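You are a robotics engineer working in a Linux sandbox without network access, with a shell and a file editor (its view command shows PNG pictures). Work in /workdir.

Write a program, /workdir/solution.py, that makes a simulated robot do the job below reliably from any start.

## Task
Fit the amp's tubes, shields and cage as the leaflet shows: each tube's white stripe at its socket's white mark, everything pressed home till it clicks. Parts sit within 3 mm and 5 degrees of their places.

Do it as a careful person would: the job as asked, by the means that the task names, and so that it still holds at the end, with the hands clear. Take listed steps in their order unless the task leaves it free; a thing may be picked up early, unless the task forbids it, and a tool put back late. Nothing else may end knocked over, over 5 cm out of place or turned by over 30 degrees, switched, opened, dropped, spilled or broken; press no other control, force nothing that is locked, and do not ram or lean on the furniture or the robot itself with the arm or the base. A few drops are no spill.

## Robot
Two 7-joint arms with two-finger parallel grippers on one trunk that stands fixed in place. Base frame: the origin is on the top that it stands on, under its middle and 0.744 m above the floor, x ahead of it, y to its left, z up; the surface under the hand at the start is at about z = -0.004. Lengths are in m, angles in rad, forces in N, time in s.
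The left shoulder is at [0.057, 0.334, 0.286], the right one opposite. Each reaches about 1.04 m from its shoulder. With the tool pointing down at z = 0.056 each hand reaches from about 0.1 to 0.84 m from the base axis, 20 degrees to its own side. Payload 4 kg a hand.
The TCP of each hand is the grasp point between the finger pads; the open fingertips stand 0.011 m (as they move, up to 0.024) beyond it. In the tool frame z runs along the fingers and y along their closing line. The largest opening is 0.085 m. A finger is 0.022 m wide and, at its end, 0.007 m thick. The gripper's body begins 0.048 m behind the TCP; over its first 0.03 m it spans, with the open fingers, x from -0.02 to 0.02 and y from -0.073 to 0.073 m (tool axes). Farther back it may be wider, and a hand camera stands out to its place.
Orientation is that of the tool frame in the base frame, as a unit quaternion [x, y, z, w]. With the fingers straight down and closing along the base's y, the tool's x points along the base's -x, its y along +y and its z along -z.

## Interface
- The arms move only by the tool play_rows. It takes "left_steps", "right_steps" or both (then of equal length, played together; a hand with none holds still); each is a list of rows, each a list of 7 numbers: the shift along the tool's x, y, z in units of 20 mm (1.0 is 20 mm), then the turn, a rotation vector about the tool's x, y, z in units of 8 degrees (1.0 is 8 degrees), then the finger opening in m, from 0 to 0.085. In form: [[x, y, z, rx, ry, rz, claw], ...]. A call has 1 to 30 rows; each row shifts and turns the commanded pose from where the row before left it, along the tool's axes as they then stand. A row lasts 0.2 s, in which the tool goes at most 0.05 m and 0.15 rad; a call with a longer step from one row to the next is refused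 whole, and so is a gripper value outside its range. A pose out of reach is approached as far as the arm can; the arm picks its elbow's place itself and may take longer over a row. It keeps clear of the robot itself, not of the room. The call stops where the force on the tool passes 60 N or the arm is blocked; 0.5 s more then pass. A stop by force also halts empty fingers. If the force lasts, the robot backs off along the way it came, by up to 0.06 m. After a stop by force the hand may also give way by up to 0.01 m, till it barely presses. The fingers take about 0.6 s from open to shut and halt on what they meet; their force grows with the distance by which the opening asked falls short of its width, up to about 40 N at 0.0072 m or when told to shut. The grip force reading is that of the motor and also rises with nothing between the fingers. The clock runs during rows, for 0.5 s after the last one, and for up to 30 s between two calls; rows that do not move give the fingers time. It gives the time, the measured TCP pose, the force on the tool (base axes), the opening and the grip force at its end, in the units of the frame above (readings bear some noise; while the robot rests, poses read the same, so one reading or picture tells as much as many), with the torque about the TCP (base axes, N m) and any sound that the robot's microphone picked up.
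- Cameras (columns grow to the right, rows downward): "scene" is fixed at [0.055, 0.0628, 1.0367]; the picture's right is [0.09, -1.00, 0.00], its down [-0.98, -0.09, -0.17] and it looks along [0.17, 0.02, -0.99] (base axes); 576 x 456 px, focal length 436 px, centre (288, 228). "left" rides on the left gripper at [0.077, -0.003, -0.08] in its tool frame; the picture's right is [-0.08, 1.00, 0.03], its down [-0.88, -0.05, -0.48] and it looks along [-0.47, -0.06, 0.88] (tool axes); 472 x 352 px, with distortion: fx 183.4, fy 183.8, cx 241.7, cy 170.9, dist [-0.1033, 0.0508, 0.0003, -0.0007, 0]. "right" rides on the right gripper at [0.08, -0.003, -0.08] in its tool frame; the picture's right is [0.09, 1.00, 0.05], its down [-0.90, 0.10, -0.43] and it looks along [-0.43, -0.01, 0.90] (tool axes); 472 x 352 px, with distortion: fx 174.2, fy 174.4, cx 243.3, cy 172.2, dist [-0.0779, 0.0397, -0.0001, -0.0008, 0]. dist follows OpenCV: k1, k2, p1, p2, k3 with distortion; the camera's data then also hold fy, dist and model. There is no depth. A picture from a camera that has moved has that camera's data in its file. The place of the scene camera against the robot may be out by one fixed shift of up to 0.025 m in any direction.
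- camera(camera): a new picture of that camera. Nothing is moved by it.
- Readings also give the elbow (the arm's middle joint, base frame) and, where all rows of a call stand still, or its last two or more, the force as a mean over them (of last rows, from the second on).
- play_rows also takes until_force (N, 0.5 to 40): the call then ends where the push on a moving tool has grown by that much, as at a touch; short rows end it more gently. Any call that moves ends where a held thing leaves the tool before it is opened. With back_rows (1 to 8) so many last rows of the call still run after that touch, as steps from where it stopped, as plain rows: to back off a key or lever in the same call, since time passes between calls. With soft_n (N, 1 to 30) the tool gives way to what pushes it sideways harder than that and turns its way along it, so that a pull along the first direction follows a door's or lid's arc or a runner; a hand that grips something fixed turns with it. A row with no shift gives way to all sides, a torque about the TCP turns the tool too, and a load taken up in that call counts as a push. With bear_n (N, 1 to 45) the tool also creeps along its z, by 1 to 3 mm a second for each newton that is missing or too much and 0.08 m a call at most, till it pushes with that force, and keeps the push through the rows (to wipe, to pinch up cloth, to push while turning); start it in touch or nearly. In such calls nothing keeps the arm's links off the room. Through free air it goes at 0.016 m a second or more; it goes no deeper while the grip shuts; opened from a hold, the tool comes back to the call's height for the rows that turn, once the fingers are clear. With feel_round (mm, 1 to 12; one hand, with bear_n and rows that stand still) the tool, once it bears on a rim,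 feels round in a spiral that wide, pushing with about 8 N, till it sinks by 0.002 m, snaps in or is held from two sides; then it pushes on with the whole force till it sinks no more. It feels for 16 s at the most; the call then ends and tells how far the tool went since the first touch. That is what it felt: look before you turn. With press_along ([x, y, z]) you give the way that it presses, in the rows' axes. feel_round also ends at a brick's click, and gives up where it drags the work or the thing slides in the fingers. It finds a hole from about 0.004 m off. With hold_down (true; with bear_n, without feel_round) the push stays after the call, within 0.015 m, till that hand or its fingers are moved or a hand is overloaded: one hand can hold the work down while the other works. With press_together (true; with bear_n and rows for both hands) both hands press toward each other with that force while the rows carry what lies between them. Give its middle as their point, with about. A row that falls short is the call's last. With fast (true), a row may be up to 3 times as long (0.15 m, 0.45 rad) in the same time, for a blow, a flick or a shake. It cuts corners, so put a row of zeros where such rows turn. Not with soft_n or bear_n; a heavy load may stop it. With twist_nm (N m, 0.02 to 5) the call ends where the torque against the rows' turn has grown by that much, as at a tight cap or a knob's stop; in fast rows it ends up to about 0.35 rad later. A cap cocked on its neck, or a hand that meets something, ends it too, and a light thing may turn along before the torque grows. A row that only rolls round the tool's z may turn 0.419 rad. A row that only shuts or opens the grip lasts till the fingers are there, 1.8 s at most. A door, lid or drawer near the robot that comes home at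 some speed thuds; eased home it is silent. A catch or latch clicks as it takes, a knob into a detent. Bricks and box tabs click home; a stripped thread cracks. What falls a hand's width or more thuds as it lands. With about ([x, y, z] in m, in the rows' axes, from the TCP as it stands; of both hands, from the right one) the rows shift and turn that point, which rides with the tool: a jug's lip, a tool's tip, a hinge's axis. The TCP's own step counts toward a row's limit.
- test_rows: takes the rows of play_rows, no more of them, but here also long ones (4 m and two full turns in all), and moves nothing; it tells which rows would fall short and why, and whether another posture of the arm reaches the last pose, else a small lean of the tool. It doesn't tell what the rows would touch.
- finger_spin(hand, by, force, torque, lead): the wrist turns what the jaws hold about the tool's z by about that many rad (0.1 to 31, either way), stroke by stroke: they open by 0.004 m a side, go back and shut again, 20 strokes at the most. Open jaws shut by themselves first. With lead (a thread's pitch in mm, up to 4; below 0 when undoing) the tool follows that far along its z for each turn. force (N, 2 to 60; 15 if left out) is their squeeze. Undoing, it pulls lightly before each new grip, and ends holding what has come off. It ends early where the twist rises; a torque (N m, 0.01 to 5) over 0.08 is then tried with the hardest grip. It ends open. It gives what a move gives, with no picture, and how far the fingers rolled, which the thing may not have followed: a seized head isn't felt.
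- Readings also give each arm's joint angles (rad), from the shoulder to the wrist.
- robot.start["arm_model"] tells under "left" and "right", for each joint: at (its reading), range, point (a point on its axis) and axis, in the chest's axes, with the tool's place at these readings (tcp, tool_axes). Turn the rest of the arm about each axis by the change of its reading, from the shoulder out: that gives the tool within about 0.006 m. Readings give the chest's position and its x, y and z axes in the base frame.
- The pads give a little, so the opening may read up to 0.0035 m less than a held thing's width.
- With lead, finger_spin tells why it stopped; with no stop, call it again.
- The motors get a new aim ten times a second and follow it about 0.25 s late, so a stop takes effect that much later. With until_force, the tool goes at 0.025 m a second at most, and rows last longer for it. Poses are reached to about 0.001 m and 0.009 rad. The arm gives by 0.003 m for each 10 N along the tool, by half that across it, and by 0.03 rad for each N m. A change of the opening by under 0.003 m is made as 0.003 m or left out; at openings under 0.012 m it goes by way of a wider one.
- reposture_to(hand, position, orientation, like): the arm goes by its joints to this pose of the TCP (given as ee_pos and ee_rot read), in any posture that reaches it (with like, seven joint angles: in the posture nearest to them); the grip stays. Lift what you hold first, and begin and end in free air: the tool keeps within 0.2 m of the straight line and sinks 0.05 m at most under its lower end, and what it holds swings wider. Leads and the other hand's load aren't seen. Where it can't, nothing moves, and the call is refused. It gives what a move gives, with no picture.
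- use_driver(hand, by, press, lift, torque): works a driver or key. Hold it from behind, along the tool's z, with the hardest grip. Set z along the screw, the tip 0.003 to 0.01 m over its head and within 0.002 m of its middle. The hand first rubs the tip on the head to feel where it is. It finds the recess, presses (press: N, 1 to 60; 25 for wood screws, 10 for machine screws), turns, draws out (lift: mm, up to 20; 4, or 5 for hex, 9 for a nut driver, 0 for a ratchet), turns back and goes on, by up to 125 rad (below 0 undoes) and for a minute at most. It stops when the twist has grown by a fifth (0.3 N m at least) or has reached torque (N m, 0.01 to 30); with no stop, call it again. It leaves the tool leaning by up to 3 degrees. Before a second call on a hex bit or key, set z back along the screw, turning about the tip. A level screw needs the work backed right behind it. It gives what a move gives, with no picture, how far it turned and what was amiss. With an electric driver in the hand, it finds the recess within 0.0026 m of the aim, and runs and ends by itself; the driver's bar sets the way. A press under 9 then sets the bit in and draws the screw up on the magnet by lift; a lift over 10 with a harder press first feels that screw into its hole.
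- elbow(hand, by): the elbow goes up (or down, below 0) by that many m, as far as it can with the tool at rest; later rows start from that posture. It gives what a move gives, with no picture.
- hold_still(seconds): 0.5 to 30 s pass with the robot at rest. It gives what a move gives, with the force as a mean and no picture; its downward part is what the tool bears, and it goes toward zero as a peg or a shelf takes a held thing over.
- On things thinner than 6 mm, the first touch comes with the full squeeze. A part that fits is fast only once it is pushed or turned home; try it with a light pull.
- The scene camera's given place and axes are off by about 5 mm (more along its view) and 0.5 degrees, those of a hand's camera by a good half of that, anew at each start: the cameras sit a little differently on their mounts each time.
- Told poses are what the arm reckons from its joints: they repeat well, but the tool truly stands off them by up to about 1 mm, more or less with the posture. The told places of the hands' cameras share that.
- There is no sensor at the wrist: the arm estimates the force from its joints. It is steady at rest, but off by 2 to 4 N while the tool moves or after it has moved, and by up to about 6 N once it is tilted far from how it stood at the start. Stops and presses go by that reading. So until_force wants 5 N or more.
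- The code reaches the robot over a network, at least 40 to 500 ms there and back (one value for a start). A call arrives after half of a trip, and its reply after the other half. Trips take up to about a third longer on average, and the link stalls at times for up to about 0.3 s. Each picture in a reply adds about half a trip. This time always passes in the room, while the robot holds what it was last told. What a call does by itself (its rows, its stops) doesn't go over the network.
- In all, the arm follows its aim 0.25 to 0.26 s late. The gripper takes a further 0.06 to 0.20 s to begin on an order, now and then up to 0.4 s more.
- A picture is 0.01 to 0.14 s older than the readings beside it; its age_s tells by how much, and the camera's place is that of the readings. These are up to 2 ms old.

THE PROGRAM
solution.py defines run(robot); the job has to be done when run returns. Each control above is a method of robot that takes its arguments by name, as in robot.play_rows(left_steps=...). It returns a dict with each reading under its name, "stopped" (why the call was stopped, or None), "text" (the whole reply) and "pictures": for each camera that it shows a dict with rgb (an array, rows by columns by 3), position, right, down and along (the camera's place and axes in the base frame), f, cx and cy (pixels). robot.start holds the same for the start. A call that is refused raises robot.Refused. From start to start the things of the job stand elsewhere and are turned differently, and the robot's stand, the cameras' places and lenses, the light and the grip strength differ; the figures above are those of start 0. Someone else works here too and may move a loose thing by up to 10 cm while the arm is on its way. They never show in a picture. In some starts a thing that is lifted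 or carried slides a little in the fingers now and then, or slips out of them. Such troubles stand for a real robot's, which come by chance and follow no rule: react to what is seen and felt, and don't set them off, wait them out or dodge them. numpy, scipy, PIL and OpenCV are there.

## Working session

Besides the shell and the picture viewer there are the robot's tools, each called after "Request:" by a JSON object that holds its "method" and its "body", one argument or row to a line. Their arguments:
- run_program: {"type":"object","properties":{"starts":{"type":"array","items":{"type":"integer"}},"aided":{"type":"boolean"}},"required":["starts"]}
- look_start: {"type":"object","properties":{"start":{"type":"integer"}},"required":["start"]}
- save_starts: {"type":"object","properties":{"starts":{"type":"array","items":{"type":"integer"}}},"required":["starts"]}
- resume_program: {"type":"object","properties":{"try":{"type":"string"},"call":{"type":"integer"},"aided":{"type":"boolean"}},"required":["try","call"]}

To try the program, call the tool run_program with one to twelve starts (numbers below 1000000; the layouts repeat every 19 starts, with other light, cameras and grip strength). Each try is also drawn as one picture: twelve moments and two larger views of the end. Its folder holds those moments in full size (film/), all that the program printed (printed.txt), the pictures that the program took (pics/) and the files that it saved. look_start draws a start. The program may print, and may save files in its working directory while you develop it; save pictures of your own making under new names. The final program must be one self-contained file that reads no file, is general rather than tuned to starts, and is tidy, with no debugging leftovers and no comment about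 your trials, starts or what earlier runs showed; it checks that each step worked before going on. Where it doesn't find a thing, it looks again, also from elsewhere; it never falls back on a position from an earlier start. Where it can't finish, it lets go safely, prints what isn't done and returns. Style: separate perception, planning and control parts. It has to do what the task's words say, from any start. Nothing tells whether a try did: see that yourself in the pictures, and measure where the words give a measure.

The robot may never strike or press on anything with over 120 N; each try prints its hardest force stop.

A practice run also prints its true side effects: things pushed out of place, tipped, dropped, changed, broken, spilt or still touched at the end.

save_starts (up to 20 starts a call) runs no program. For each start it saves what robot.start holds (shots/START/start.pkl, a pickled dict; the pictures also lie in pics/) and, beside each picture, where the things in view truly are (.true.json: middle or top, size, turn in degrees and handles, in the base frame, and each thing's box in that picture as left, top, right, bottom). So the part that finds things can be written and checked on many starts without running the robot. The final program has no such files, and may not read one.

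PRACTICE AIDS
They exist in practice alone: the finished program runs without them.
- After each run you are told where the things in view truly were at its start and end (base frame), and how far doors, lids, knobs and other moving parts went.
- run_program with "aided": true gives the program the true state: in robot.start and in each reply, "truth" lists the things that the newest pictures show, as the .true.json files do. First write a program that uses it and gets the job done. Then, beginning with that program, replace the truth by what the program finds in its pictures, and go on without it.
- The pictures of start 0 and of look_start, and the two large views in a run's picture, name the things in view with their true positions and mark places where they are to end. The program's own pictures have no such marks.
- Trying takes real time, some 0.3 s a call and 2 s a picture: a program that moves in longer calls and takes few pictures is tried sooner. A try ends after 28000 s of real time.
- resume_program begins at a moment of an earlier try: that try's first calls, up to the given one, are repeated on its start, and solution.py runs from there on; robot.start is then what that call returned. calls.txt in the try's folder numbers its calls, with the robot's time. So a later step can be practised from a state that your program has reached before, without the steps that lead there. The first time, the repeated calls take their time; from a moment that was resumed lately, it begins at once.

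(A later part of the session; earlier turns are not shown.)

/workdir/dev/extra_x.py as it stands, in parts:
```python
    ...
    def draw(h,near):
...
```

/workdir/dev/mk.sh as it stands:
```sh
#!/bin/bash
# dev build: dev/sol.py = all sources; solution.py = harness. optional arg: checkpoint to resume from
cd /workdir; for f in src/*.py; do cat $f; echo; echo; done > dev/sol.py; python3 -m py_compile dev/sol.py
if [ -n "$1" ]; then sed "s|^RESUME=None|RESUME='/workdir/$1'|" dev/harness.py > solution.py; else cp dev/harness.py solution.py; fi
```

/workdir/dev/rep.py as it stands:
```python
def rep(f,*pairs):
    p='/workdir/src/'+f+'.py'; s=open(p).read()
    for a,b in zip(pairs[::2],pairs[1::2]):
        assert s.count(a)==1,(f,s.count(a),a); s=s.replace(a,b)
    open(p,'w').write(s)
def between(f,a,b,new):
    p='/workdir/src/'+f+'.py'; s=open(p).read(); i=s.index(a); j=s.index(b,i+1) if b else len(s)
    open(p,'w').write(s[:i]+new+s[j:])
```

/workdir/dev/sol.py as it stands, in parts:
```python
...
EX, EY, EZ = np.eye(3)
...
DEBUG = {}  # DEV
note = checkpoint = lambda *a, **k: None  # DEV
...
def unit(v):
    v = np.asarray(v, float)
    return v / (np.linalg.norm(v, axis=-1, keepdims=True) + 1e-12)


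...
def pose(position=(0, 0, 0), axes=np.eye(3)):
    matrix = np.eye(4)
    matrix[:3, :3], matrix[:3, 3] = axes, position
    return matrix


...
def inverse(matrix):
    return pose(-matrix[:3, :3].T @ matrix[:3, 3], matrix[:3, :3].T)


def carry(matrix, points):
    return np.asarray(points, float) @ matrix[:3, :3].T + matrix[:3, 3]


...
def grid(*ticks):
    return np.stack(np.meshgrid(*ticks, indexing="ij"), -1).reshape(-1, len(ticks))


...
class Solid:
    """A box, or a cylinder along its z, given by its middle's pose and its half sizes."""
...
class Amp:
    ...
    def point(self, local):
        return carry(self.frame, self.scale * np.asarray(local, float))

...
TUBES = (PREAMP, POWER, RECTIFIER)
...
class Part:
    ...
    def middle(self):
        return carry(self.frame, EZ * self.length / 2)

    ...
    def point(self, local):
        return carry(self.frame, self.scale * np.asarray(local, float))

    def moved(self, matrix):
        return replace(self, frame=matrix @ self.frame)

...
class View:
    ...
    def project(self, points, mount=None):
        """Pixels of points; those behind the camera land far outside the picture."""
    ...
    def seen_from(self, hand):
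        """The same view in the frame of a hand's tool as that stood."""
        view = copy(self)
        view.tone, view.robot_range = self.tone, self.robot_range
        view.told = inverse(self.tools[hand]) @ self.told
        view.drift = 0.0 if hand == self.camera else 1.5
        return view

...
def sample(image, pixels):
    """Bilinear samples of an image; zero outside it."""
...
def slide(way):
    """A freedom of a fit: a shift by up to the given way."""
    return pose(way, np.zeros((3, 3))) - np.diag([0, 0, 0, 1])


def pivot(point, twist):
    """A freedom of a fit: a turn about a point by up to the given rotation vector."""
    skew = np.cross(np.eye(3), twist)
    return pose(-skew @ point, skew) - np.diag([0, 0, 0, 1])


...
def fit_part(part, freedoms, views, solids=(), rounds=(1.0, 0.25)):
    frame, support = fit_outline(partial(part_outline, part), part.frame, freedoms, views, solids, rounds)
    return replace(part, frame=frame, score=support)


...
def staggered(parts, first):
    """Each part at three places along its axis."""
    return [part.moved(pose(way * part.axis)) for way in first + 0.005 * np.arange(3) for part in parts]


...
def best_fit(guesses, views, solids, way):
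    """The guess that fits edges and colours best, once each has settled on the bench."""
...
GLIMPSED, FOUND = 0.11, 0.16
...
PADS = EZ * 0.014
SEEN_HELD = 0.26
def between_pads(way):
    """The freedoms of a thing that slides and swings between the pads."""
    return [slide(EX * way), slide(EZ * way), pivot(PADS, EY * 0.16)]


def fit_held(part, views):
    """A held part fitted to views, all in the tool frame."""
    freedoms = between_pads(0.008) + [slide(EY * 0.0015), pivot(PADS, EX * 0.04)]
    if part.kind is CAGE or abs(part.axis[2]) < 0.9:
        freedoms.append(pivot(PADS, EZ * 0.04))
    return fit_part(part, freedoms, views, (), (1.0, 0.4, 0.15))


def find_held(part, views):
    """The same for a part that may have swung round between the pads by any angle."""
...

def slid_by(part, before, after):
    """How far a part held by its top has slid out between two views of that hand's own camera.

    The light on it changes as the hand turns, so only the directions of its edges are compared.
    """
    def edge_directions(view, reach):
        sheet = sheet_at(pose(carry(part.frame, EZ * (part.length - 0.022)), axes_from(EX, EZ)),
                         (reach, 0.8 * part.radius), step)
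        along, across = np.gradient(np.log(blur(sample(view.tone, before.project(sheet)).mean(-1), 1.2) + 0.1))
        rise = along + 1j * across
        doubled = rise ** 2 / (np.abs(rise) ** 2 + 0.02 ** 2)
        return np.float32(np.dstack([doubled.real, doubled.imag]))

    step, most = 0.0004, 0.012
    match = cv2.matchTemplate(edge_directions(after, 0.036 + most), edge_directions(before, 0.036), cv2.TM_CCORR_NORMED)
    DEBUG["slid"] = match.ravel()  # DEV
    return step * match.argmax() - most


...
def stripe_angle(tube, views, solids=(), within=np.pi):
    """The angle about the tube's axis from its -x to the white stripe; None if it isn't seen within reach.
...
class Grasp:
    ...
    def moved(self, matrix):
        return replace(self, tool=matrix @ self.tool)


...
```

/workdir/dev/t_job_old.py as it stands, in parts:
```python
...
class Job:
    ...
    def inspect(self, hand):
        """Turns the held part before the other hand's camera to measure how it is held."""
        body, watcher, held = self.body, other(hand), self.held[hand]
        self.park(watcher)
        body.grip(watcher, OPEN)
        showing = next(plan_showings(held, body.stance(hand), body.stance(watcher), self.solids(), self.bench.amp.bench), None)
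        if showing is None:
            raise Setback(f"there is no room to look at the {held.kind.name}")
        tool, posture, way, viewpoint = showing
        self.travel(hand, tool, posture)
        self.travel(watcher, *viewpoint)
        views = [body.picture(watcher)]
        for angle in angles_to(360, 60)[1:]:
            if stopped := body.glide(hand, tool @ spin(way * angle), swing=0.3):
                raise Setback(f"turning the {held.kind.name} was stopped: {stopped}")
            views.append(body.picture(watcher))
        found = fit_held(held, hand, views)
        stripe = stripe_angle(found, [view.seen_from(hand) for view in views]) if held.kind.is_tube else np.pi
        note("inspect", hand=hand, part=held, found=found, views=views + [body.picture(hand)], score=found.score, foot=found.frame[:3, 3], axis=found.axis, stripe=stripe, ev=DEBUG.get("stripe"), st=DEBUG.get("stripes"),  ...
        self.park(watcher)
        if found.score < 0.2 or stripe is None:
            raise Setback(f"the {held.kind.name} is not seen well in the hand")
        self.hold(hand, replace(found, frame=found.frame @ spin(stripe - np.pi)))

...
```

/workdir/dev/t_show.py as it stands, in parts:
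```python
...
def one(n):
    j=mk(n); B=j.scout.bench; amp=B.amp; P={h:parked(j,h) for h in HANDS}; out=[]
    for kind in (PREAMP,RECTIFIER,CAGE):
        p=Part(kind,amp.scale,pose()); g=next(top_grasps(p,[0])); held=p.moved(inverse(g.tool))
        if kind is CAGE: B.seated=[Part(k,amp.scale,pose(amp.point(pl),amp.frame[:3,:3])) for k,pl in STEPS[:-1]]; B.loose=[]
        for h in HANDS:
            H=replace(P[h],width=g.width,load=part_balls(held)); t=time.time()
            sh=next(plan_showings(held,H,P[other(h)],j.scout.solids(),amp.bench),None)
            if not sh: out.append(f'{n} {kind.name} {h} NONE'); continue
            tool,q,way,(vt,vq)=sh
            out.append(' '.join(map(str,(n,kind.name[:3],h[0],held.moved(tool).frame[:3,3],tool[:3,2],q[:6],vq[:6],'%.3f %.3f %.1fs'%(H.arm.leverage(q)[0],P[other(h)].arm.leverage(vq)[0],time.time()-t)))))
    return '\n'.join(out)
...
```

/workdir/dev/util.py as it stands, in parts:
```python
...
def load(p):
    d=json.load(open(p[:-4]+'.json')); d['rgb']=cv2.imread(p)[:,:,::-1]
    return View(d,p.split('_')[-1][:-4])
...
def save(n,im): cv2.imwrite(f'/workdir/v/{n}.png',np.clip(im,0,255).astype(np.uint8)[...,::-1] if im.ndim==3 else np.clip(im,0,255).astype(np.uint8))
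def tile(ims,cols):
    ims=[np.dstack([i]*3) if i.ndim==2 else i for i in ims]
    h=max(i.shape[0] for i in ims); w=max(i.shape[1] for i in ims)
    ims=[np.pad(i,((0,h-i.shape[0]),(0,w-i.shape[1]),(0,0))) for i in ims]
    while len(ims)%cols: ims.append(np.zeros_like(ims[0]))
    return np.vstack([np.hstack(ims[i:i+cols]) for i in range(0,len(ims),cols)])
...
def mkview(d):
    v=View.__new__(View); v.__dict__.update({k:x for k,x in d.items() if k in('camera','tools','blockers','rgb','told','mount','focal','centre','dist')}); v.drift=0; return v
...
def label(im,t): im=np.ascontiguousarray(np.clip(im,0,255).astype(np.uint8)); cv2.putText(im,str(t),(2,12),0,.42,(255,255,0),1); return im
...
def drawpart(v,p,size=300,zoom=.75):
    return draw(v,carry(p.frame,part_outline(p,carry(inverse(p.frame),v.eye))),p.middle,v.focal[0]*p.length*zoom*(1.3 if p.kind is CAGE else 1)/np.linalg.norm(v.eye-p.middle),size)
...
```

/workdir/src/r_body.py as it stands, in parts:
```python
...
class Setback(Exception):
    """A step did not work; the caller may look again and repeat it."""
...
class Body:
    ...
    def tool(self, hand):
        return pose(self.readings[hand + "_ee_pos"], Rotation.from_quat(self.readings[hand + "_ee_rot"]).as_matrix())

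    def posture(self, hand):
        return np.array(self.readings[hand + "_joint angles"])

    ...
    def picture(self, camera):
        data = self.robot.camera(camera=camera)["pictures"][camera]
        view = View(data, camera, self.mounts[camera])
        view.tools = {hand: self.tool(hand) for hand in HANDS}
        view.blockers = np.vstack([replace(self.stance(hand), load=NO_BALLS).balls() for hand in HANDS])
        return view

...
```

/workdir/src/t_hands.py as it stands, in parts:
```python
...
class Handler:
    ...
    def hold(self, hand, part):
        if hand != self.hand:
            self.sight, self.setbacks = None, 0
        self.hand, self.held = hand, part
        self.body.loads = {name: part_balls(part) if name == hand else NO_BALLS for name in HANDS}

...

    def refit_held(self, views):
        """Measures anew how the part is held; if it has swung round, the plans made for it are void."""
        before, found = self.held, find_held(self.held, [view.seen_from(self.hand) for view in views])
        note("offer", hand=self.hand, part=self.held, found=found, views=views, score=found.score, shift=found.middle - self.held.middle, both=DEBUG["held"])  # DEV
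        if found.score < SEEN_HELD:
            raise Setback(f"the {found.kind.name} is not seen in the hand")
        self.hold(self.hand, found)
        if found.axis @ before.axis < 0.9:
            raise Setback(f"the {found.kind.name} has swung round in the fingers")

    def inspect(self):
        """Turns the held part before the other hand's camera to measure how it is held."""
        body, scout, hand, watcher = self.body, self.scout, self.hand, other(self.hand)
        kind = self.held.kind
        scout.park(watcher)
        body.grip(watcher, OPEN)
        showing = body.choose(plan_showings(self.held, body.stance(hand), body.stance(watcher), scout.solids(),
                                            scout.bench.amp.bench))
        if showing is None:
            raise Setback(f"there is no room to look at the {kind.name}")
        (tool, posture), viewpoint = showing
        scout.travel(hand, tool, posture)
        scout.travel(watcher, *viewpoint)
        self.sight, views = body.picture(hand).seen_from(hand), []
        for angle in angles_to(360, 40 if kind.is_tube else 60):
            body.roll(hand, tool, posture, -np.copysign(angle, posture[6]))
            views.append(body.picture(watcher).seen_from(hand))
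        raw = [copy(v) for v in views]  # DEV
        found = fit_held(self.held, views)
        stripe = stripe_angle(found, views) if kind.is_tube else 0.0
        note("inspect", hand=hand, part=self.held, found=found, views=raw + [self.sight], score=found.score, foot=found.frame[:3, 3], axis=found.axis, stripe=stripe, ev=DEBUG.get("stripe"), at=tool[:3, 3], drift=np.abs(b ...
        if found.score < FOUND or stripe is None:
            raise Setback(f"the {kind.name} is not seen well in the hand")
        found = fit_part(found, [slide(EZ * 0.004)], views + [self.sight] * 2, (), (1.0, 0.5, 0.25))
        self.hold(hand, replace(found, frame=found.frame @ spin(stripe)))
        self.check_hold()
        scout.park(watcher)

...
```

```bash
cd /workdir && cat runs/02[0-5]*/log.txt | grep -E ' (inspect|offer) ' | python3 -c "
import sys,re,collections,numpy as np
d=collections.defaultdict(list)
for l in sys.stdin:
    w=l.split(); d[w[5],w[6]].append(float(re.search('score=([\d.e-]+)',l)[1]))
for k,v in sorted(d.items()): print(k,len(v),np.round(np.percentile(v,[0,2,10,50,90,100]),2))
"; sed -i 's/tool,q,way,(vt,vq)=sh/(tool,q),(vt,vq)=sh/; s/q\[:6\],vq\[:6\],/vt[:3,2],/' dev/t_show.py; python3 dev/t_show.py 0 3 5 8 11 14 | cut -c1-150
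```

```text
('inspect', 'cage') 69 [0.22 0.25 0.33 0.54 0.64 0.7 ]
('inspect', 'power') 73 [0.36 0.36 0.41 0.56 0.68 0.73]
('inspect', 'preamp') 176 [0.25 0.31 0.41 0.53 0.62 0.69]
('inspect', 'rectifier') 87 [0.28 0.3  0.45 0.57 0.65 0.68]
('inspect', 'shield') 101 [0.32 0.38 0.43 0.59 0.68 0.78]
('offer', 'cage') 60 [0.14 0.15 0.48 0.59 0.7  0.81]
('offer', 'power') 44 [0.42 0.43 0.47 0.52 0.59 0.65]
('offer', 'preamp') 184 [0.17 0.23 0.37 0.47 0.56 0.67]
('offer', 'rectifier') 51 [0.38 0.38 0.42 0.49 0.57 0.63]
('offer', 'shield') 152 [0.12 0.16 0.31 0.48 0.56 0.63]
0 pre l [ 0.21 -0.04  0.09] [-0.24 -0.66 -0.71] [-0.52  0.75 -0.41] 0.059 0.122 0.1s
0 pre r [0.21 0.04 0.09] [-0.24  0.66 -0.71] [-0.59 -0.69 -0.42] 0.067 0.138 0.2s
0 rec l [ 0.21 -0.04  0.09] [-0.24 -0.66 -0.71] [-0.56  0.66 -0.49] 0.064 0.124 0.1s
0 rec r [0.21 0.04 0.09] [-0.24  0.66 -0.71] [-0.24 -0.74 -0.63] 0.072 0.054 0.2s
0 cag l [ 0.21 -0.04  0.14] [-0.24 -0.66 -0.71] [ 0.12  0.5  -0.86] 0.084 0.083 0.2s
0 cag r [0.21 0.04 0.14] [-0.24  0.66 -0.71] [ 0.04 -0.51 -0.86] 0.076 0.093 0.2s
3 pre l [ 0.21 -0.04  0.08] [-0.24 -0.66 -0.71] [-0.45  0.7  -0.56] 0.060 0.127 0.1s
3 pre r [0.21 0.04 0.08] [-0.24  0.66 -0.71] [-0.41 -0.73 -0.54] 0.090 0.113 0.1s
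3 rec l [ 0.21 -0.04  0.08] [-0.24 -0.66 -0.71] [-0.45  0.7  -0.56] 0.067 0.125 0.2s
3 rec r [0.21 0.04 0.08] [-0.24  0.66 -0.71] [-0.41 -0.73 -0.54] 0.089 0.104 0.1s
3 cag l [ 0.21 -0.04  0.13] [-0.24 -0.66 -0.71] [ 0.1   0.44 -0.89] 0.090 0.081 0.2s
3 cag r [0.21 0.04 0.13] [-0.24  0.66 -0.71] [ 0.03 -0.56 -0.83] 0.078 0.091 0.2s
5 pre l [ 0.21 -0.04  0.08] [-0.24 -0.66 -0.71] [-0.56  0.74 -0.38] 0.059 0.140 0.2s
5 pre r [0.21 0.04 0.08] [-0.24  0.66 -0.71] [-0.45 -0.79 -0.41] 0.067 0.121 0.1s
5 rec l [ 0.21 -0.04  0.08] [-0.24 -0.66 -0.71] [-0.34  0.53 -0.78] 0.064 0.093 0.2s
5 rec r [0.21 0.04 0.08] [-0.24  0.66 -0.71] [-0.45 -0.79 -0.41] 0.072 0.121 0.1s
5 cag l [ 0.21 -0.04  0.13] [-0.24 -0.66 -0.71] [ 0.25  0.42 -0.87] 0.085 0.080 0.2s
5 cag r [0.21 0.04 0.13] [-0.24  0.66 -0.71] [ 0.04 -0.65 -0.76] 0.077 0.080 0.3s
8 pre l [ 0.21 -0.04  0.09] [-0.24 -0.66 -0.71] [-0.26  0.91 -0.32] 0.067 0.070 0.1s
8 pre r [0.21 0.04 0.09] [ 0.14  0.4  -0.91] [-0.63 -0.65 -0.43] 0.061 0.132 0.2s
8 rec l [ 0.21 -0.04  0.09] [-0.24 -0.66 -0.71] [-0.49  0.71 -0.51] 0.072 0.114 0.1s
8 rec r [0.21 0.04 0.09] [-0.24  0.66 -0.71] [-0.4  -0.76 -0.51] 0.064 0.100 0.2s
8 cag l [ 0.21 -0.04  0.14] [ 0.14 -0.4  -0.91] [-0.4   0.65 -0.65] 0.072 0.128 0.2s
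8 cag r [0.21 0.04 0.14] [-0.24  0.66 -0.71] [ 0.06 -0.58 -0.81] 0.084 0.096 0.2s
11 pre l [ 0.21 -0.04  0.08] [-0.24 -0.66 -0.71] [-0.38  0.77 -0.51] 0.060 0.106 0.2s
11 pre r [0.21 0.04 0.08] [-0.24  0.66 -0.71] [-0.22 -0.75 -0.62] 0.059 0.053 0.2s
11 rec l [ 0.21 -0.04  0.08] [-0.24 -0.66 -0.71] [-0.29  0.78 -0.56] 0.066 0.057 0.2s
11 rec r [0.21 0.04 0.08] [-0.24  0.66 -0.71] [-0.22 -0.75 -0.62] 0.066 0.048 0.2s
11 cag l [ 0.21 -0.04  0.13] [-0.24 -0.66 -0.71] [ 0.07  0.58 -0.81] 0.087 0.089 0.3s
11 cag r [0.21 0.04 0.13] [ 0.14  0.4  -0.91] [-0.26 -0.7  -0.66] 0.072 0.119 0.2s
14 pre l [ 0.21 -0.04  0.09] [-0.24 -0.66 -0.71] [-0.42  0.73 -0.54] 0.059 0.132 0.2s
14 pre r [0.21 0.04 0.09] [ 0.14  0.4  -0.91] [-0.65 -0.64 -0.41] 0.077 0.142 0.2s
14 rec l [ 0.21 -0.04  0.09] [-0.24 -0.66 -0.71] [-0.42  0.73 -0.54] 0.064 0.104 0.2s
14 rec r [0.21 0.04 0.09] [-0.24  0.66 -0.71] [-0.53 -0.66 -0.53] 0.064 0.130 0.2s
14 cag l [ 0.21 -0.04  0.14] [-0.24 -0.66 -0.71] [ 0.02  0.56 -0.83] 0.085 0.092 0.3s
14 cag r [0.21 0.04 0.14] [-0.24  0.66 -0.71] [ 0.08 -0.58 -0.81] 0.085 0.091 0.3s<string>:5: SyntaxWarning: invalid escape sequence '\d'
```

```bash
cd /workdir && grep -n "MAST_ZONE\|way_out\|setbacks\|find_held" src/*.py | cut -c1-170 && cat src/c_view.py src/cc_edges.py
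```

```text
src/g_held.py:22:def find_held(part, views):
src/n_world.py:7:MAST_ZONE = block(MAST, (-0.11, -0.11, 0.2), (0.11, 0.11, 0.9), True)
src/n_world.py:136:        self.columns = [stance.column(), partner.column(), MAST_ZONE]
src/n_world.py:255:    def way_out(self):
src/s_scout.py:71:        way_out = pose(body.mover(hand, self.solids()).way_out())
src/s_scout.py:72:        note("wayout", hand=hand, way=way_out[:3, 3], q=body.posture(hand))  # DEV
src/s_scout.py:73:        if not tries or body.glide(hand, way_out @ body.aims[hand], 0.005, until_force=12):
src/t_hands.py:14:    and `setbacks` counts what has gone wrong since that hand took it.
src/t_hands.py:20:        self.holder_shift, self.setbacks = np.zeros(3), 0
src/t_hands.py:24:            self.sight, self.setbacks = None, 0
src/t_hands.py:157:        before, found = self.held, find_held(self.held, [view.seen_from(self.hand) for view in views])
src/t_hands.py:356:        self.setbacks += 1
src/u_job.py:31:        if handler.held is not None and handler.setbacks >= (5 if is_top_hold(handler.held) else 3):
src/u_job.py:32:            handler.setbacks = 0
# ======================================================================================
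# Perception: pictures
# ======================================================================================

@lru_cache(64)
def mount_pose(*values):
    return pose(values[:3], turn(values[3:]))


class View:
    """A picture with its camera. `mount` corrects the told place of the camera.

    `drift` is how many pixels the whole picture may be off against the frame that it is used in.
    """

    def __init__(self, data, camera, mount=None):
        self.camera, self.tools, self.blockers = camera, {}, np.empty((0, 4))
        self.drift = 0.0
        self.rgb = np.asarray(data["rgb"])[..., :3].astype(np.uint8)
        axes = np.column_stack([data["right"], data["down"], data["along"]])
        self.told = pose(data["position"], Rotation.from_matrix(axes).as_matrix())
        self.mount = np.zeros(6) if mount is None else mount
        self.focal = np.array([data["f"], data.get("fy", data["f"])], float)
        self.centre = np.array([data["cx"], data["cy"]], float)
        self.dist = np.array(data.get("dist", np.zeros(5)), float)

    def frame(self, mount=None):
        return self.told @ mount_pose(*(self.mount if mount is None else mount))

    @property
    def eye(self):
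        return self.frame()[:3, 3]

    def project(self, points, mount=None):
        """Pixels of points; those behind the camera land far outside the picture."""
        local = carry(inverse(self.frame(mount)), points)
        depth = np.maximum(local[..., 2], 1e-4)
        x, y = (np.clip(local[..., i] / depth, -4, 4) for i in (0, 1))
        k1, k2, p1, p2, k3 = self.dist
        r2 = np.minimum(x * x + y * y, 5.0)
        gain = 1 + r2 * (k1 + r2 * (k2 + r2 * k3))
        bent = np.stack([x * gain + 2 * p1 * x * y + p2 * (r2 + 2 * x * x),
                         y * gain + 2 * p2 * x * y + p1 * (r2 + 2 * y * y)], -1)
        return np.where(local[..., 2:] > 0.01, bent * self.focal + self.centre, -1e3)

    def rays(self, pixels):
        matrix = np.array([[self.focal[0], 0, self.centre[0]],
                           [0, self.focal[1], self.centre[1]], [0, 0, 1]])
        flat = cv2.undistortPointsIter(np.asarray(pixels, float).reshape(-1, 1, 2), matrix, self.dist,
                                       None, None, (cv2.TERM_CRITERIA_COUNT, 30, 0))[:, 0]
        return unit(np.column_stack([flat, np.ones(len(flat))])) @ self.frame()[:3, :3].T

    def inside(self, pixels, border=2):
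        return ((pixels > border) & (pixels < np.array(self.rgb.shape[1::-1]) - 1 - border)).all(-1)

    @cached_property
    def robot_range(self):
        """For each pixel the distance to the robot's own arms and hands, or 9 m."""
        rows, columns = self.rgb.shape[:2]
        pixels = grid(np.arange(0.5, rows, 2), np.arange(0.5, columns, 2))[:, ::-1]
        rays = self.rays(pixels).astype(np.float32)
        nearest = np.full(len(rays), 9, np.float32)
        for ball in self.blockers:
            offset, radius = ball[:3] - self.eye, ball[3] + 0.002
            distance = np.linalg.norm(offset)
            if distance > radius + 0.002:
                hit = rays @ np.float32(offset) > np.sqrt(distance ** 2 - radius ** 2)
                nearest[hit] = np.minimum(nearest[hit], distance - radius)
        nearest = cv2.morphologyEx(nearest.reshape(-1, (columns + 1) // 2), cv2.MORPH_OPEN, disc(4))
        return cv2.resize(nearest, (columns, rows), interpolation=cv2.INTER_NEAREST)

    def sees(self, points, solids=()):
        """Which points lie in the picture, hidden neither by the robot nor by the solids."""
        pixels = self.project(points)
        seen = self.inside(pixels) & (sample(self.robot_range, pixels) > np.linalg.norm(points - self.eye, axis=-1))
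        if len(solids) and seen.any():
            low, high = points[seen].min(0), points[seen].max(0)
            shares = np.linspace(0, 1, 12)
            path = self.eye + shares[:, None] * ((low + high) / 2 - self.eye)
            cone = shares * np.linalg.norm(high - low) / 2 + np.linalg.norm(path[1] - path[0]) / 2
            for solid in solids:
                if (solid.distance(path) < cone).any():
                    seen[seen] = ~solid.hides(self.eye, points[seen])
        return seen

    @cached_property
    def tone(self):
        """The picture's colours as multiples of the bench top's, which removes cast and exposure."""
        bench = grid(np.arange(0, 0.56, 0.01), np.arange(-0.48, 0.5, 0.01), [0.0])
        pixels = self.project(bench[self.sees(bench)])
        colours = sample(self.rgb, pixels) if len(pixels) > 100 else self.rgb.reshape(-1, 3)
        colours = colours.astype(np.float32) + 2
        level = colours.mean(1, keepdims=True)
        return (self.rgb.astype(np.float32) + 2) / (np.median(colours / level, axis=0) * np.median(level))

    def seen_from(self, hand):
        """The same view in the frame of a hand's tool as that stood."""
        view = copy(self)
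        view.tone, view.robot_range = self.tone, self.robot_range
        view.told = inverse(self.tools[hand]) @ self.told
        view.drift = 0.0 if hand == self.camera else 1.5
        return view

    def colours(self, points, solids=()):
        """The colours at those of the points that are seen."""
        return sample(self.tone, self.project(points[self.sees(points, solids)]))

    def plan_view(self, sheet, solids=()):
        """The colours at the points of a sheet, and which of them are seen."""
        return sample(self.tone, self.project(sheet)), self.sees(sheet, solids)


def sheet_at(frame, reach, step):
    """A square of points in the frame's xy plane; the first index runs along x."""
    reach = np.broadcast_to(reach, 2)
    x, y = (np.arange(-round(r / step), round(r / step) + 1) * step for r in reach)
    return carry(frame, grid(x, y, [0.0])).reshape(len(x), len(y), 3)


def disc(radius):
    return cv2.getStructuringElement(cv2.MORPH_ELLIPSE, (2 * radius + 1,) * 2)


def blur(image, sigma):
    return cv2.GaussianBlur(np.float32(image), (0, 0), sigma)


def correlate(image, kernel):
    return cv2.filter2D(np.float32(image), -1, np.float32(kernel), borderType=cv2.BORDER_CONSTANT)


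def peaks(image, spacing, floor):
    """Indices of the local maxima above the floor, the highest first."""
    found = np.argwhere((image == ndimage.maximum_filter(image, 2 * spacing + 1)) & (image > floor))
    return found[np.argsort(-image[tuple(found.T)])]


def summit(before, middle, after):
    """Offset of the top of a parabola through three neighbouring values."""
    return np.clip(0.5 * (after - before) / np.maximum(2 * middle - before - after, 1e-9), -1, 1)


def sample(image, pixels):
    """Bilinear samples of an image; zero outside it."""
    shape = pixels.shape[:-1]
    flat = pixels.reshape(-1, 2).astype(np.float32)
    count = len(flat)
    flat = np.vstack([flat, np.zeros((-count % 512 or 512, 2), np.float32)]).reshape(-1, 512, 2)
    values = cv2.remap(image, flat, None, cv2.INTER_LINEAR)
    return values.reshape((-1,) + image.shape[2:])[:count].reshape(shape + image.shape[2:])
# ======================================================================================
# Perception: fitting outlines to the edges in pictures
# ======================================================================================

def cut(curve, count):
    """A curve over 0..1 as short pieces of four points each."""
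    return curve(((np.arange(count * 4) + 0.5) / (count * 4))[:, None]).reshape(count, 4, 3)


def straight(start, end, size=0.01):
    start, end = np.asarray(start, float), np.asarray(end, float)
    return cut(lambda share: start + share * (end - start), max(1, round(np.linalg.norm(end - start) / size)))


def circle(centre, radius, size=0.008):
    return cut(lambda share: centre + radius * heading(2 * np.pi * share[:, 0]), max(6, round(6.3 * radius / size)))


def drum_outline(eye, low, high, radius, rims=(True, True), lids=(True, True)):
    """The edges of a cylinder along z that show from the eye. A lid is an end that nothing covers."""
    facing, side = np.arctan2(eye[1], eye[0]), np.hypot(eye[0], eye[1])
    pieces = [np.empty((0, 4, 3))]
    if side > 1.5 * radius:
        for sign in (-1, 1):
            flank = radius * heading(facing + sign * np.arccos(radius / side))
            pieces.append(straight(flank + low * EZ, flank + high * EZ))
    for height, outward, has_rim, is_lid in zip((low, high), (-1, 1), rims, lids):
        if has_rim:
            arcs = circle(height * EZ, radius)
            in_front = (arcs[..., :2] @ eye[:2]).min(1) > radius ** 2
            pieces.append(arcs[in_front | (is_lid and outward * unit(eye - height * EZ)[2] > 0.1)])
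    return np.vstack(pieces)


def dome_outline(eye, low, high, radius):
    """The silhouette of half an ellipsoid that rises along z from one height to another."""
    size = np.array([radius, radius, high - low])
    toward = (eye - low * EZ) / size
    near = min(1 / np.linalg.norm(toward), 0.9)
    arcs = circle(EZ * near, np.sqrt(1 - near ** 2), 0.006 / radius) @ axes_from(toward, EX).T
    return low * EZ + size * arcs[arcs[..., 2].mean(1) > 0]


def box_outline(eye, low, high, size=0.012):
    corners = np.array([low, high], float)
    pieces = [np.empty((0, 4, 3))]
    for along in range(3):
        a, b = (along + 1) % 3, (along + 2) % 3
        for i, j in np.ndindex(2, 2):
            if (2 * i - 1) * (eye[a] - corners[i, a]) > 0 or (2 * j - 1) * (eye[b] - corners[j, b]) > 0:
                ends = corners.copy()
                ends[:, a], ends[:, b] = corners[i, a], corners[j, b]
                pieces.append(straight(*ends, size))
    return np.vstack(pieces)


def slide(way):
    """A freedom of a fit: a shift by up to the given way."""
    return pose(way, np.zeros((3, 3))) - np.diag([0, 0, 0, 1])


def pivot(point, twist):
    """A freedom of a fit: a turn about a point by up to the given rotation vector."""
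    skew = np.cross(np.eye(3), twist)
    return pose(-skew @ point, skew) - np.diag([0, 0, 0, 1])


def on_bench(point, way, angle):
    return [slide(EX * way), slide(EY * way), pivot(point, EZ * angle)]


class EdgeSearch:
    """The edges that lie across an outline in several views, and how the freedoms shift the outline."""

    STEP = 0.5

    def __init__(self, outline, frame, freedoms, views, solids):
        found, whole = [], 1e-9
        for view in views:
            pieces = carry(frame, outline(carry(inverse(frame), view.eye)))
            pixels = view.project(pieces)
            lengths = np.linalg.norm(pixels[:, 0] - pixels[:, -1], axis=1)
            seen = view.sees(pieces, solids).all(1) & (lengths > 1)
            whole += np.minimum(lengths / 5, 1).sum()
            if seen.any():
                middles, pixels = pieces[seen].mean(1), pixels[seen]
                normals = unit(np.gradient(pixels, axis=1)[..., ::-1] * [1, -1])
                moved = view.project(np.array([middles] + [middles + 0.01 * carry(f, middles) for f in freedoms]))
                slopes = ((moved[1:] - moved[0]) * normals.mean(1)).sum(-1).T / 0.01
                if any(view.drift for view in views):
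                    slopes = np.hstack([slopes, view.drift * normals.mean(1)])
                found.append((view, pixels, normals, slopes, np.minimum(lengths[seen] / 5, 1)))
        self.count = sum(len(f[1]) for f in found)
        if not self.count:
            return
        self.slopes, self.weights = np.vstack([f[3] for f in found]), np.concatenate([f[4] for f in found])
        self.in_sight = self.weights.sum() / whole
        reach = min(int(np.linalg.norm(self.slopes, axis=1).max() * 1.2) + 5, 50)
        self.offsets = np.arange(-reach, reach + 0.1, self.STEP)
        colours = np.vstack([sample(view.tone, pixels[:, :, None] + normals[:, :, None] * self.offsets[:, None]).mean(1)
                             for view, pixels, normals, _, _ in found])
        rise = np.sqrt((np.gradient(colours, self.STEP, axis=1) ** 2).mean(-1))
        before, after = np.roll(rise, 1, axis=1), np.roll(rise, -1, axis=1)
        contrast = (rise / (colours.mean(-1) + 0.15)) ** 2
        self.strength = contrast / (contrast + 0.045 ** 2) * (rise >= before) * (rise > after)
        self.places = self.offsets + self.STEP * summit(before, rise, after)

    def spread(self, sigma):
        taps = np.arange(-int(6 * sigma), int(6 * sigma) + 1) * self.STEP
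        spread = np.exp(ndimage.grey_dilation(np.log(self.strength + 1e-6), mode="nearest",
                                              structure=-0.5 * (taps[None] / sigma) ** 2))
        spread[:, [0, -1]] = 0
        return np.float32(spread)

    def support(self, trials, sigma):
        """For each row of values the share of the outline that lies on edges."""
        columns = np.clip(np.float32(trials @ self.slopes.T - self.offsets[0]) / self.STEP, 0, len(self.offsets) - 1)
        rows = np.tile(np.arange(self.count, dtype=np.float32), (len(trials), 1))
        return cv2.remap(self.spread(sigma), columns, rows, cv2.INTER_LINEAR) @ self.weights / self.weights.sum()

    def merit(self, values):
        """The support beyond what the pictures' edges give by chance."""
        chance = self.spread(0.7).mean(1) @ self.weights / self.weights.sum()
        return float((self.support(values[None], 0.7)[0] - chance) / (1 - chance)) * min(1, self.in_sight / 0.5)

    def best(self):
        """The values with the most support: a random search that narrows, then least squares."""
        random, count = np.random.default_rng(0), self.slopes.shape[1]
        span = np.median(np.linalg.norm(self.slopes, axis=1))
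        trials = np.vstack([np.zeros(count), random.uniform(-1, 1, (60 * count ** 2, count))])
        for scatter in (0.15, 0.06, 0.025):
            kept = trials[np.argsort(-self.support(trials, max(0.7, scatter * span * 0.6)))[:12]]
            trials = np.vstack([kept, kept.repeat(8 * count, 0) + random.normal(0, scatter, (96 * count, count))])
        values, every = kept[0], np.arange(self.count)
        for sigma in (1.0, 1.0, 0.8, 0.8, 0.7, 0.7):
            pull = self.strength * np.exp(-0.5 * ((self.places - (self.slopes @ values)[:, None]) / sigma) ** 2)
            nearest = pull.argmax(1)
            weighted = self.slopes.T * (pull[every, nearest] * self.weights)
            values = np.linalg.solve(weighted @ self.slopes + 2 * np.eye(count), weighted @ self.places[every, nearest])
        return values


def fit_outline(outline, frame, freedoms, views, solids=(), rounds=(1.0, 0.25)):
    """The pose near `frame` at which the outline lies best on the pictures' edges, and its support.

    Views that may have drifted are brought into line with it.
    """
    support = 0.0
    for share in rounds:
        search = EdgeSearch(outline, frame, np.multiply(freedoms, share), views, solids)
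        if search.count < 8:
            return frame, 0.0
        values = search.best()
        frame = expm(np.tensordot(values[:len(freedoms)] * share, freedoms, 1)) @ frame
        support = search.merit(values)
        for view in views:
            view.centre = view.centre + view.drift * values[-2:]
    return frame, support
```

```bash
cd /workdir && cat > /tmp/e.py <<'EOF'
exec(open('/workdir/dev/rep.py').read())
between('g_held','def find_held(part, views):','def slid_by(','''def find_held(part, views):
    """The same for a part that may have swung round between the pads by any angle."""
    def fresh():
        return [copy(view) for view in views]

    near = fit_held(part, fresh())
    DEBUG["held"] = near.score, 0  # DEV
    if near.score < 0.42:
        guesses = [part.moved(pose(EZ * out) @ expm(pivot(PADS, EY * angle)))
                   for angle in angles_to(360, 12) for out in (0, 0.008)]
        swung = sorted((fit_part(guess, between_pads(0.012), fresh(), (), (1.0, 0.5)) for guess in guesses),
                       key=lambda guess: -guess.score)
        far = max((fit_held(guess, fresh()) for guess in swung[:5]), key=lambda guess: guess.score)
        DEBUG["held"] = near.score, far.score  # DEV
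        part = far if far.score > max(near.score, 0.31) + 0.12 else part
    return fit_held(part, views)


''')
between('t_hands','    def refit_held(self, views):','    def inspect(self):','''    def refit_held(self, views, least=SEEN_HELD):
        """Measures anew how the part is held. Gives the views in the holding hand's frame."""
        raw = views  # DEV
        before, views = self.held, [view.seen_from(self.hand) for view in views]
        found = find_held(before, views)
        note("offer" if least == SEEN_HELD else "turned", hand=self.hand, part=self.held, found=found, views=raw, score=found.score, shift=found.middle - self.held.middle, both=DEBUG["held"])  # DEV
        if found.score < least:
            raise Setback(f"the {found.kind.name} is not seen in the hand")
        self.hold(self.hand, found)
        if found.axis @ before.axis < 0.9:
            raise Setback(f"the {found.kind.name} has swung round in the fingers")
        return views

''')
between('t_hands','            views.append(body.picture(watcher).seen_from(hand))','        self.hold(hand, replace(found, frame','''            views.append(body.picture(watcher))
        views = self.refit_held(views, FOUND)
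        stripe = stripe_angle(self.held, views) if kind.is_tube else 0.0
        note("inspect", hand=hand, part=self.held, foot=self.held.frame[:3, 3], axis=self.held.axis, stripe=stripe, ev=DEBUG.get("stripe"), at=tool[:3, 3], drift=np.abs(body.posture(hand) - posture)[:6].max())  # DEV
        if stripe is None:
            raise Setback(f"the stripe of the {kind.name} is not seen")
        found = fit_part(self.held, [slide(EZ * 0.004)], views + [self.sight] * 2, (), (1.0, 0.5, 0.25))
''')
EOF
python3 /tmp/e.py && dev/mk.sh && sed -n 150,200p src/t_hands.py | cut -c1-140
cat > dev/t_dir2.py <<'EOF'
exec(open('/workdir/dev/util.py').read())
from multiprocessing import Pool
cv2.setNumThreads(1)
CASES=pickle.load(open('/workdir/dev/dir.pkl','rb'))
K={k.name:k for k in TUBES}
def case(i):
    name,kn,scale,frame,vs,sc=CASES[i]
    return name,Part(K[kn],scale,frame),[mkview(d) for d in vs],[Solid(*s) for s in sc]
def one(i):
    name,p,V,S=case(i); anchor=p.point(EZ*p.kind.anchor); out=[]
    for a in ([-20,0,20],range(60,301,20)):
        g=staggered([p.moved(expm(pivot(anchor,EZ*np.radians(x+7)))) for x in a],-0.005)
        f=best_fit(g,V,S,0.006); out.append((f.frame,f.score))
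    return name,out
if __name__=='__main__':
    with Pool(2) as P: R=P.map(one,range(len(CASES)))
    pickle.dump(R,open('/workdir/dev/dir2.pkl','wb'))
    for i in sorted(range(len(R)),key=lambda i:R[i][1][0][1]-R[i][1][1][1])[:30]: print(i,R[i][0],CASES[i][1],round(R[i][1][0][1],2),round(R[i][1][1][1],2),round(R[i][1][0][0][:3,2]@R[i][1][1][0][:3,2],2))
EOF
time python3 dev/t_dir2.py
```

```text
        self.reach_in(taker, grasp.moved(offered.frame @ inverse(part.frame)))
        self.let_go(0.018)
        self.hold(taker, offered.moved(inverse(body.aims[taker])))
        scout.park(giver)

    def refit_held(self, views, least=SEEN_HELD):
        """Measures anew how the part is held. Gives the views in the holding hand's frame."""
        raw = views  # DEV
        before, views = self.held, [view.seen_from(self.hand) for view in views]
        found = find_held(before, views)
        note("offer" if least == SEEN_HELD else "turned", hand=self.hand, part=self.held, found=found, views=raw, score=found.score, shift=f
        if found.score < least:
            raise Setback(f"the {found.kind.name} is not seen in the hand")
        self.hold(self.hand, found)
        if found.axis @ before.axis < 0.9:
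            raise Setback(f"the {found.kind.name} has swung round in the fingers")
        return views

    def inspect(self):
        """Turns the held part before the other hand's camera to measure how it is held."""
        body, scout, hand, watcher = self.body, self.scout, self.hand, other(self.hand)
        kind = self.held.kind
        scout.park(watcher)
        body.grip(watcher, OPEN)
        showing = body.choose(plan_showings(self.held, body.stance(hand), body.stance(watcher), scout.solids(),
                                            scout.bench.amp.bench))
        if showing is None:
            raise Setback(f"there is no room to look at the {kind.name}")
        (tool, posture), viewpoint = showing
        scout.travel(hand, tool, posture)
        scout.travel(watcher, *viewpoint)
        self.sight, views = body.picture(hand).seen_from(hand), []
        for angle in angles_to(360, 40 if kind.is_tube else 60):
            body.roll(hand, tool, posture, -np.copysign(angle, posture[6]))
            views.append(body.picture(watcher))
        views = self.refit_held(views, FOUND)
        stripe = stripe_angle(self.held, views) if kind.is_tube else 0.0
        note("inspect", hand=hand, part=self.held, foot=self.held.frame[:3, 3], axis=self.held.axis, stripe=stripe, ev=DEBUG.get("stripe"), 
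        if stripe is None:
            raise Setback(f"the stripe of the {kind.name} is not seen")
        found = fit_part(self.held, [slide(EZ * 0.004)], views + [self.sight] * 2, (), (1.0, 0.5, 0.25))
        self.hold(hand, replace(found, frame=found.frame @ spin(stripe)))
        self.check_hold()
        scout.park(watcher)

    def slid(self, view):
        slid = slid_by(self.held, self.sight, view.seen_from(self.hand))  # DEV
        note("hold", part=self.held, hand=self.hand, views=[view], slid=slid, match=DEBUG["slid"].max())  # DEV
        return slid_by(self.held, self.sight, view.seen_from(self.hand))

    def check_hold(self):
166 025_start60/081 preamp tube 0.32 0.37 -1.0
117 023_start67/097 preamp tube 0.24 0.23 -1.0
181 025_start63/062 preamp tube 0.51 0.5 -1.0
168 025_start60/099 preamp tube 0.33 0.32 -1.0
116 023_start67/092 preamp tube 0.32 0.29 -1.0
118 023_start67/129 power tube 0.33 0.28 -1.0
163 025_start60/053 preamp tube 0.51 0.45 -1.0
124 023_start68/147 preamp tube 0.36 0.29 -1.0
167 025_start60/090 preamp tube 0.29 0.22 -1.0
20 020_start9/011 preamp tube 0.36 0.28 -1.0
49 021_start48/034 preamp tube 0.24 0.16 -1.0
169 025_start60/108 preamp tube 0.37 0.29 -1.0
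24 021_start39/040 preamp tube 0.35 0.26 -1.0
60 021_start51/034 preamp tube 0.44 0.35 -1.0
104 023_start64/122 preamp tube 0.38 0.29 -1.0
61 021_start52/005 preamp tube 0.32 0.22 -1.0
8 020_start4/032 preamp tube 0.35 0.25 -1.0
123 023_start68/142 preamp tube 0.4 0.29 -1.0
165 025_start60/071 preamp tube 0.33 0.22 -1.0
94 023_start61/036 preamp tube 0.39 0.28 -1.0
126 023_start68/219 rectifier 0.45 0.33 -1.0
115 023_start67/087 preamp tube 0.34 0.22 -1.0
180 025_start63/057 preamp tube 0.48 0.36 -1.0
19 020_start9/006 preamp tube 0.37 0.24 -1.0
191 025_start68/284 rectifier 0.44 0.32 -1.0
164 025_start60/062 preamp tube 0.47 0.34 -1.0
11 020_start4/079 power tube 0.39 0.26 -1.0
97 023_start61/077 power tube 0.39 0.26 -1.0
140 025_start43/127 preamp tube 0.41 0.28 -1.0
37 021_start46/005 preamp tube 0.37 0.24 -1.0
real	1m26.082s
user	2m43.440s
sys	0m0.701s
```

```bash
cd /workdir && cat > /tmp/v.py <<'EOF'
__name__='x'
exec(open('/workdir/dev/t_dir2.py').read())
R=pickle.load(open('/workdir/dev/dir2.pkl','rb'))
ims=[]
for i in (166,117,181,118,163,20):
    name,p,V,S=case(i)
    for v in V[:4]: ims.append(label(draw(v,np.zeros((0,3)),p.point(EZ*.0225),v.focal[0]*.065/np.linalg.norm(v.eye-p.middle),230),i))
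    while len(ims)%6!=4: ims.append(ims[-1]*0)
    for k in (0,1): ims.append(drawpart(V[0],replace(p,frame=R[i][1][k][0]),230,.9))
save('dir',tile(ims,6))
EOF
python3 /tmp/v.py
```

```text
(no output)
```

View /workdir/v/dir.png

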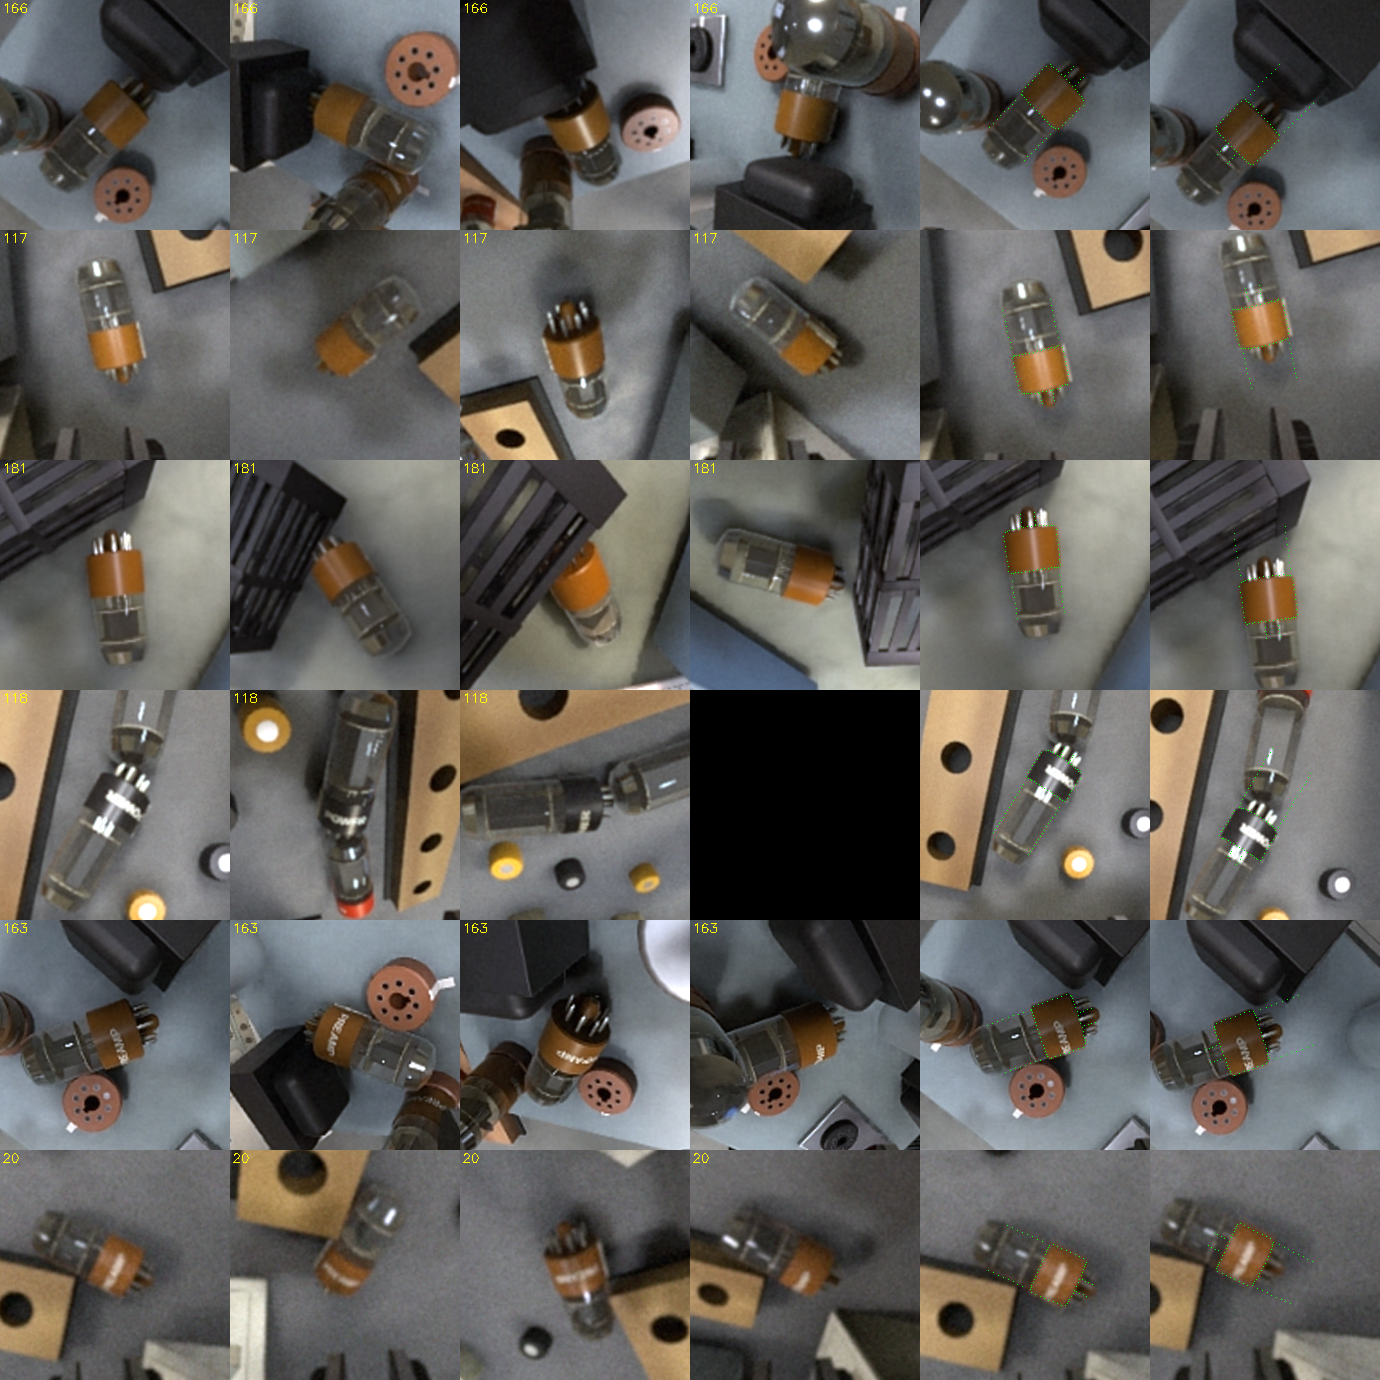

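```bash
cd /workdir && cat > /tmp/v.py <<'EOF'
__name__='x'
exec(open('/workdir/dev/t_dir2.py').read())
R=pickle.load(open('/workdir/dev/dir2.pkl','rb'))
acc={}
for i in range(len(R)):
    name,p,V,S=case(i); p=replace(p,frame=R[i][1][0][0]); v=V[0]
    if p.middle[2]>.05: continue
    across=unit(np.cross(EZ,carry(inverse(p.frame),v.eye)))
    g=grid(np.arange(-.045,.11,.00025),np.arange(-.022,.022,.00025))
    im=sample(v.tone,v.project(p.point(g@[EZ,across]))).reshape(620,-1,3)
    acc.setdefault(p.kind.name,[]).append(im)
ims=[]
for k,a in acc.items():
    a=np.array(a); l=np.log(a.mean(-1)+.15); gr=np.abs(np.gradient(l,axis=1))
    for im in (np.median(a,0)*150,np.dstack([np.median(gr,0)*3000]*3)):
        im=np.clip(im,0,255).astype(np.uint8).copy()
        for h in range(-40,110,10): im[(h+45)*4,:6]=(255,255,0); cv2.putText(im,str(h),(7,(h+45)*4+3),0,.33,(255,255,0))
        ims.append(label(im,f'{k} {len(a)}'))
save('dir',tile(ims,6))
EOF
python3 /tmp/v.py
```

```text
(no output)
```

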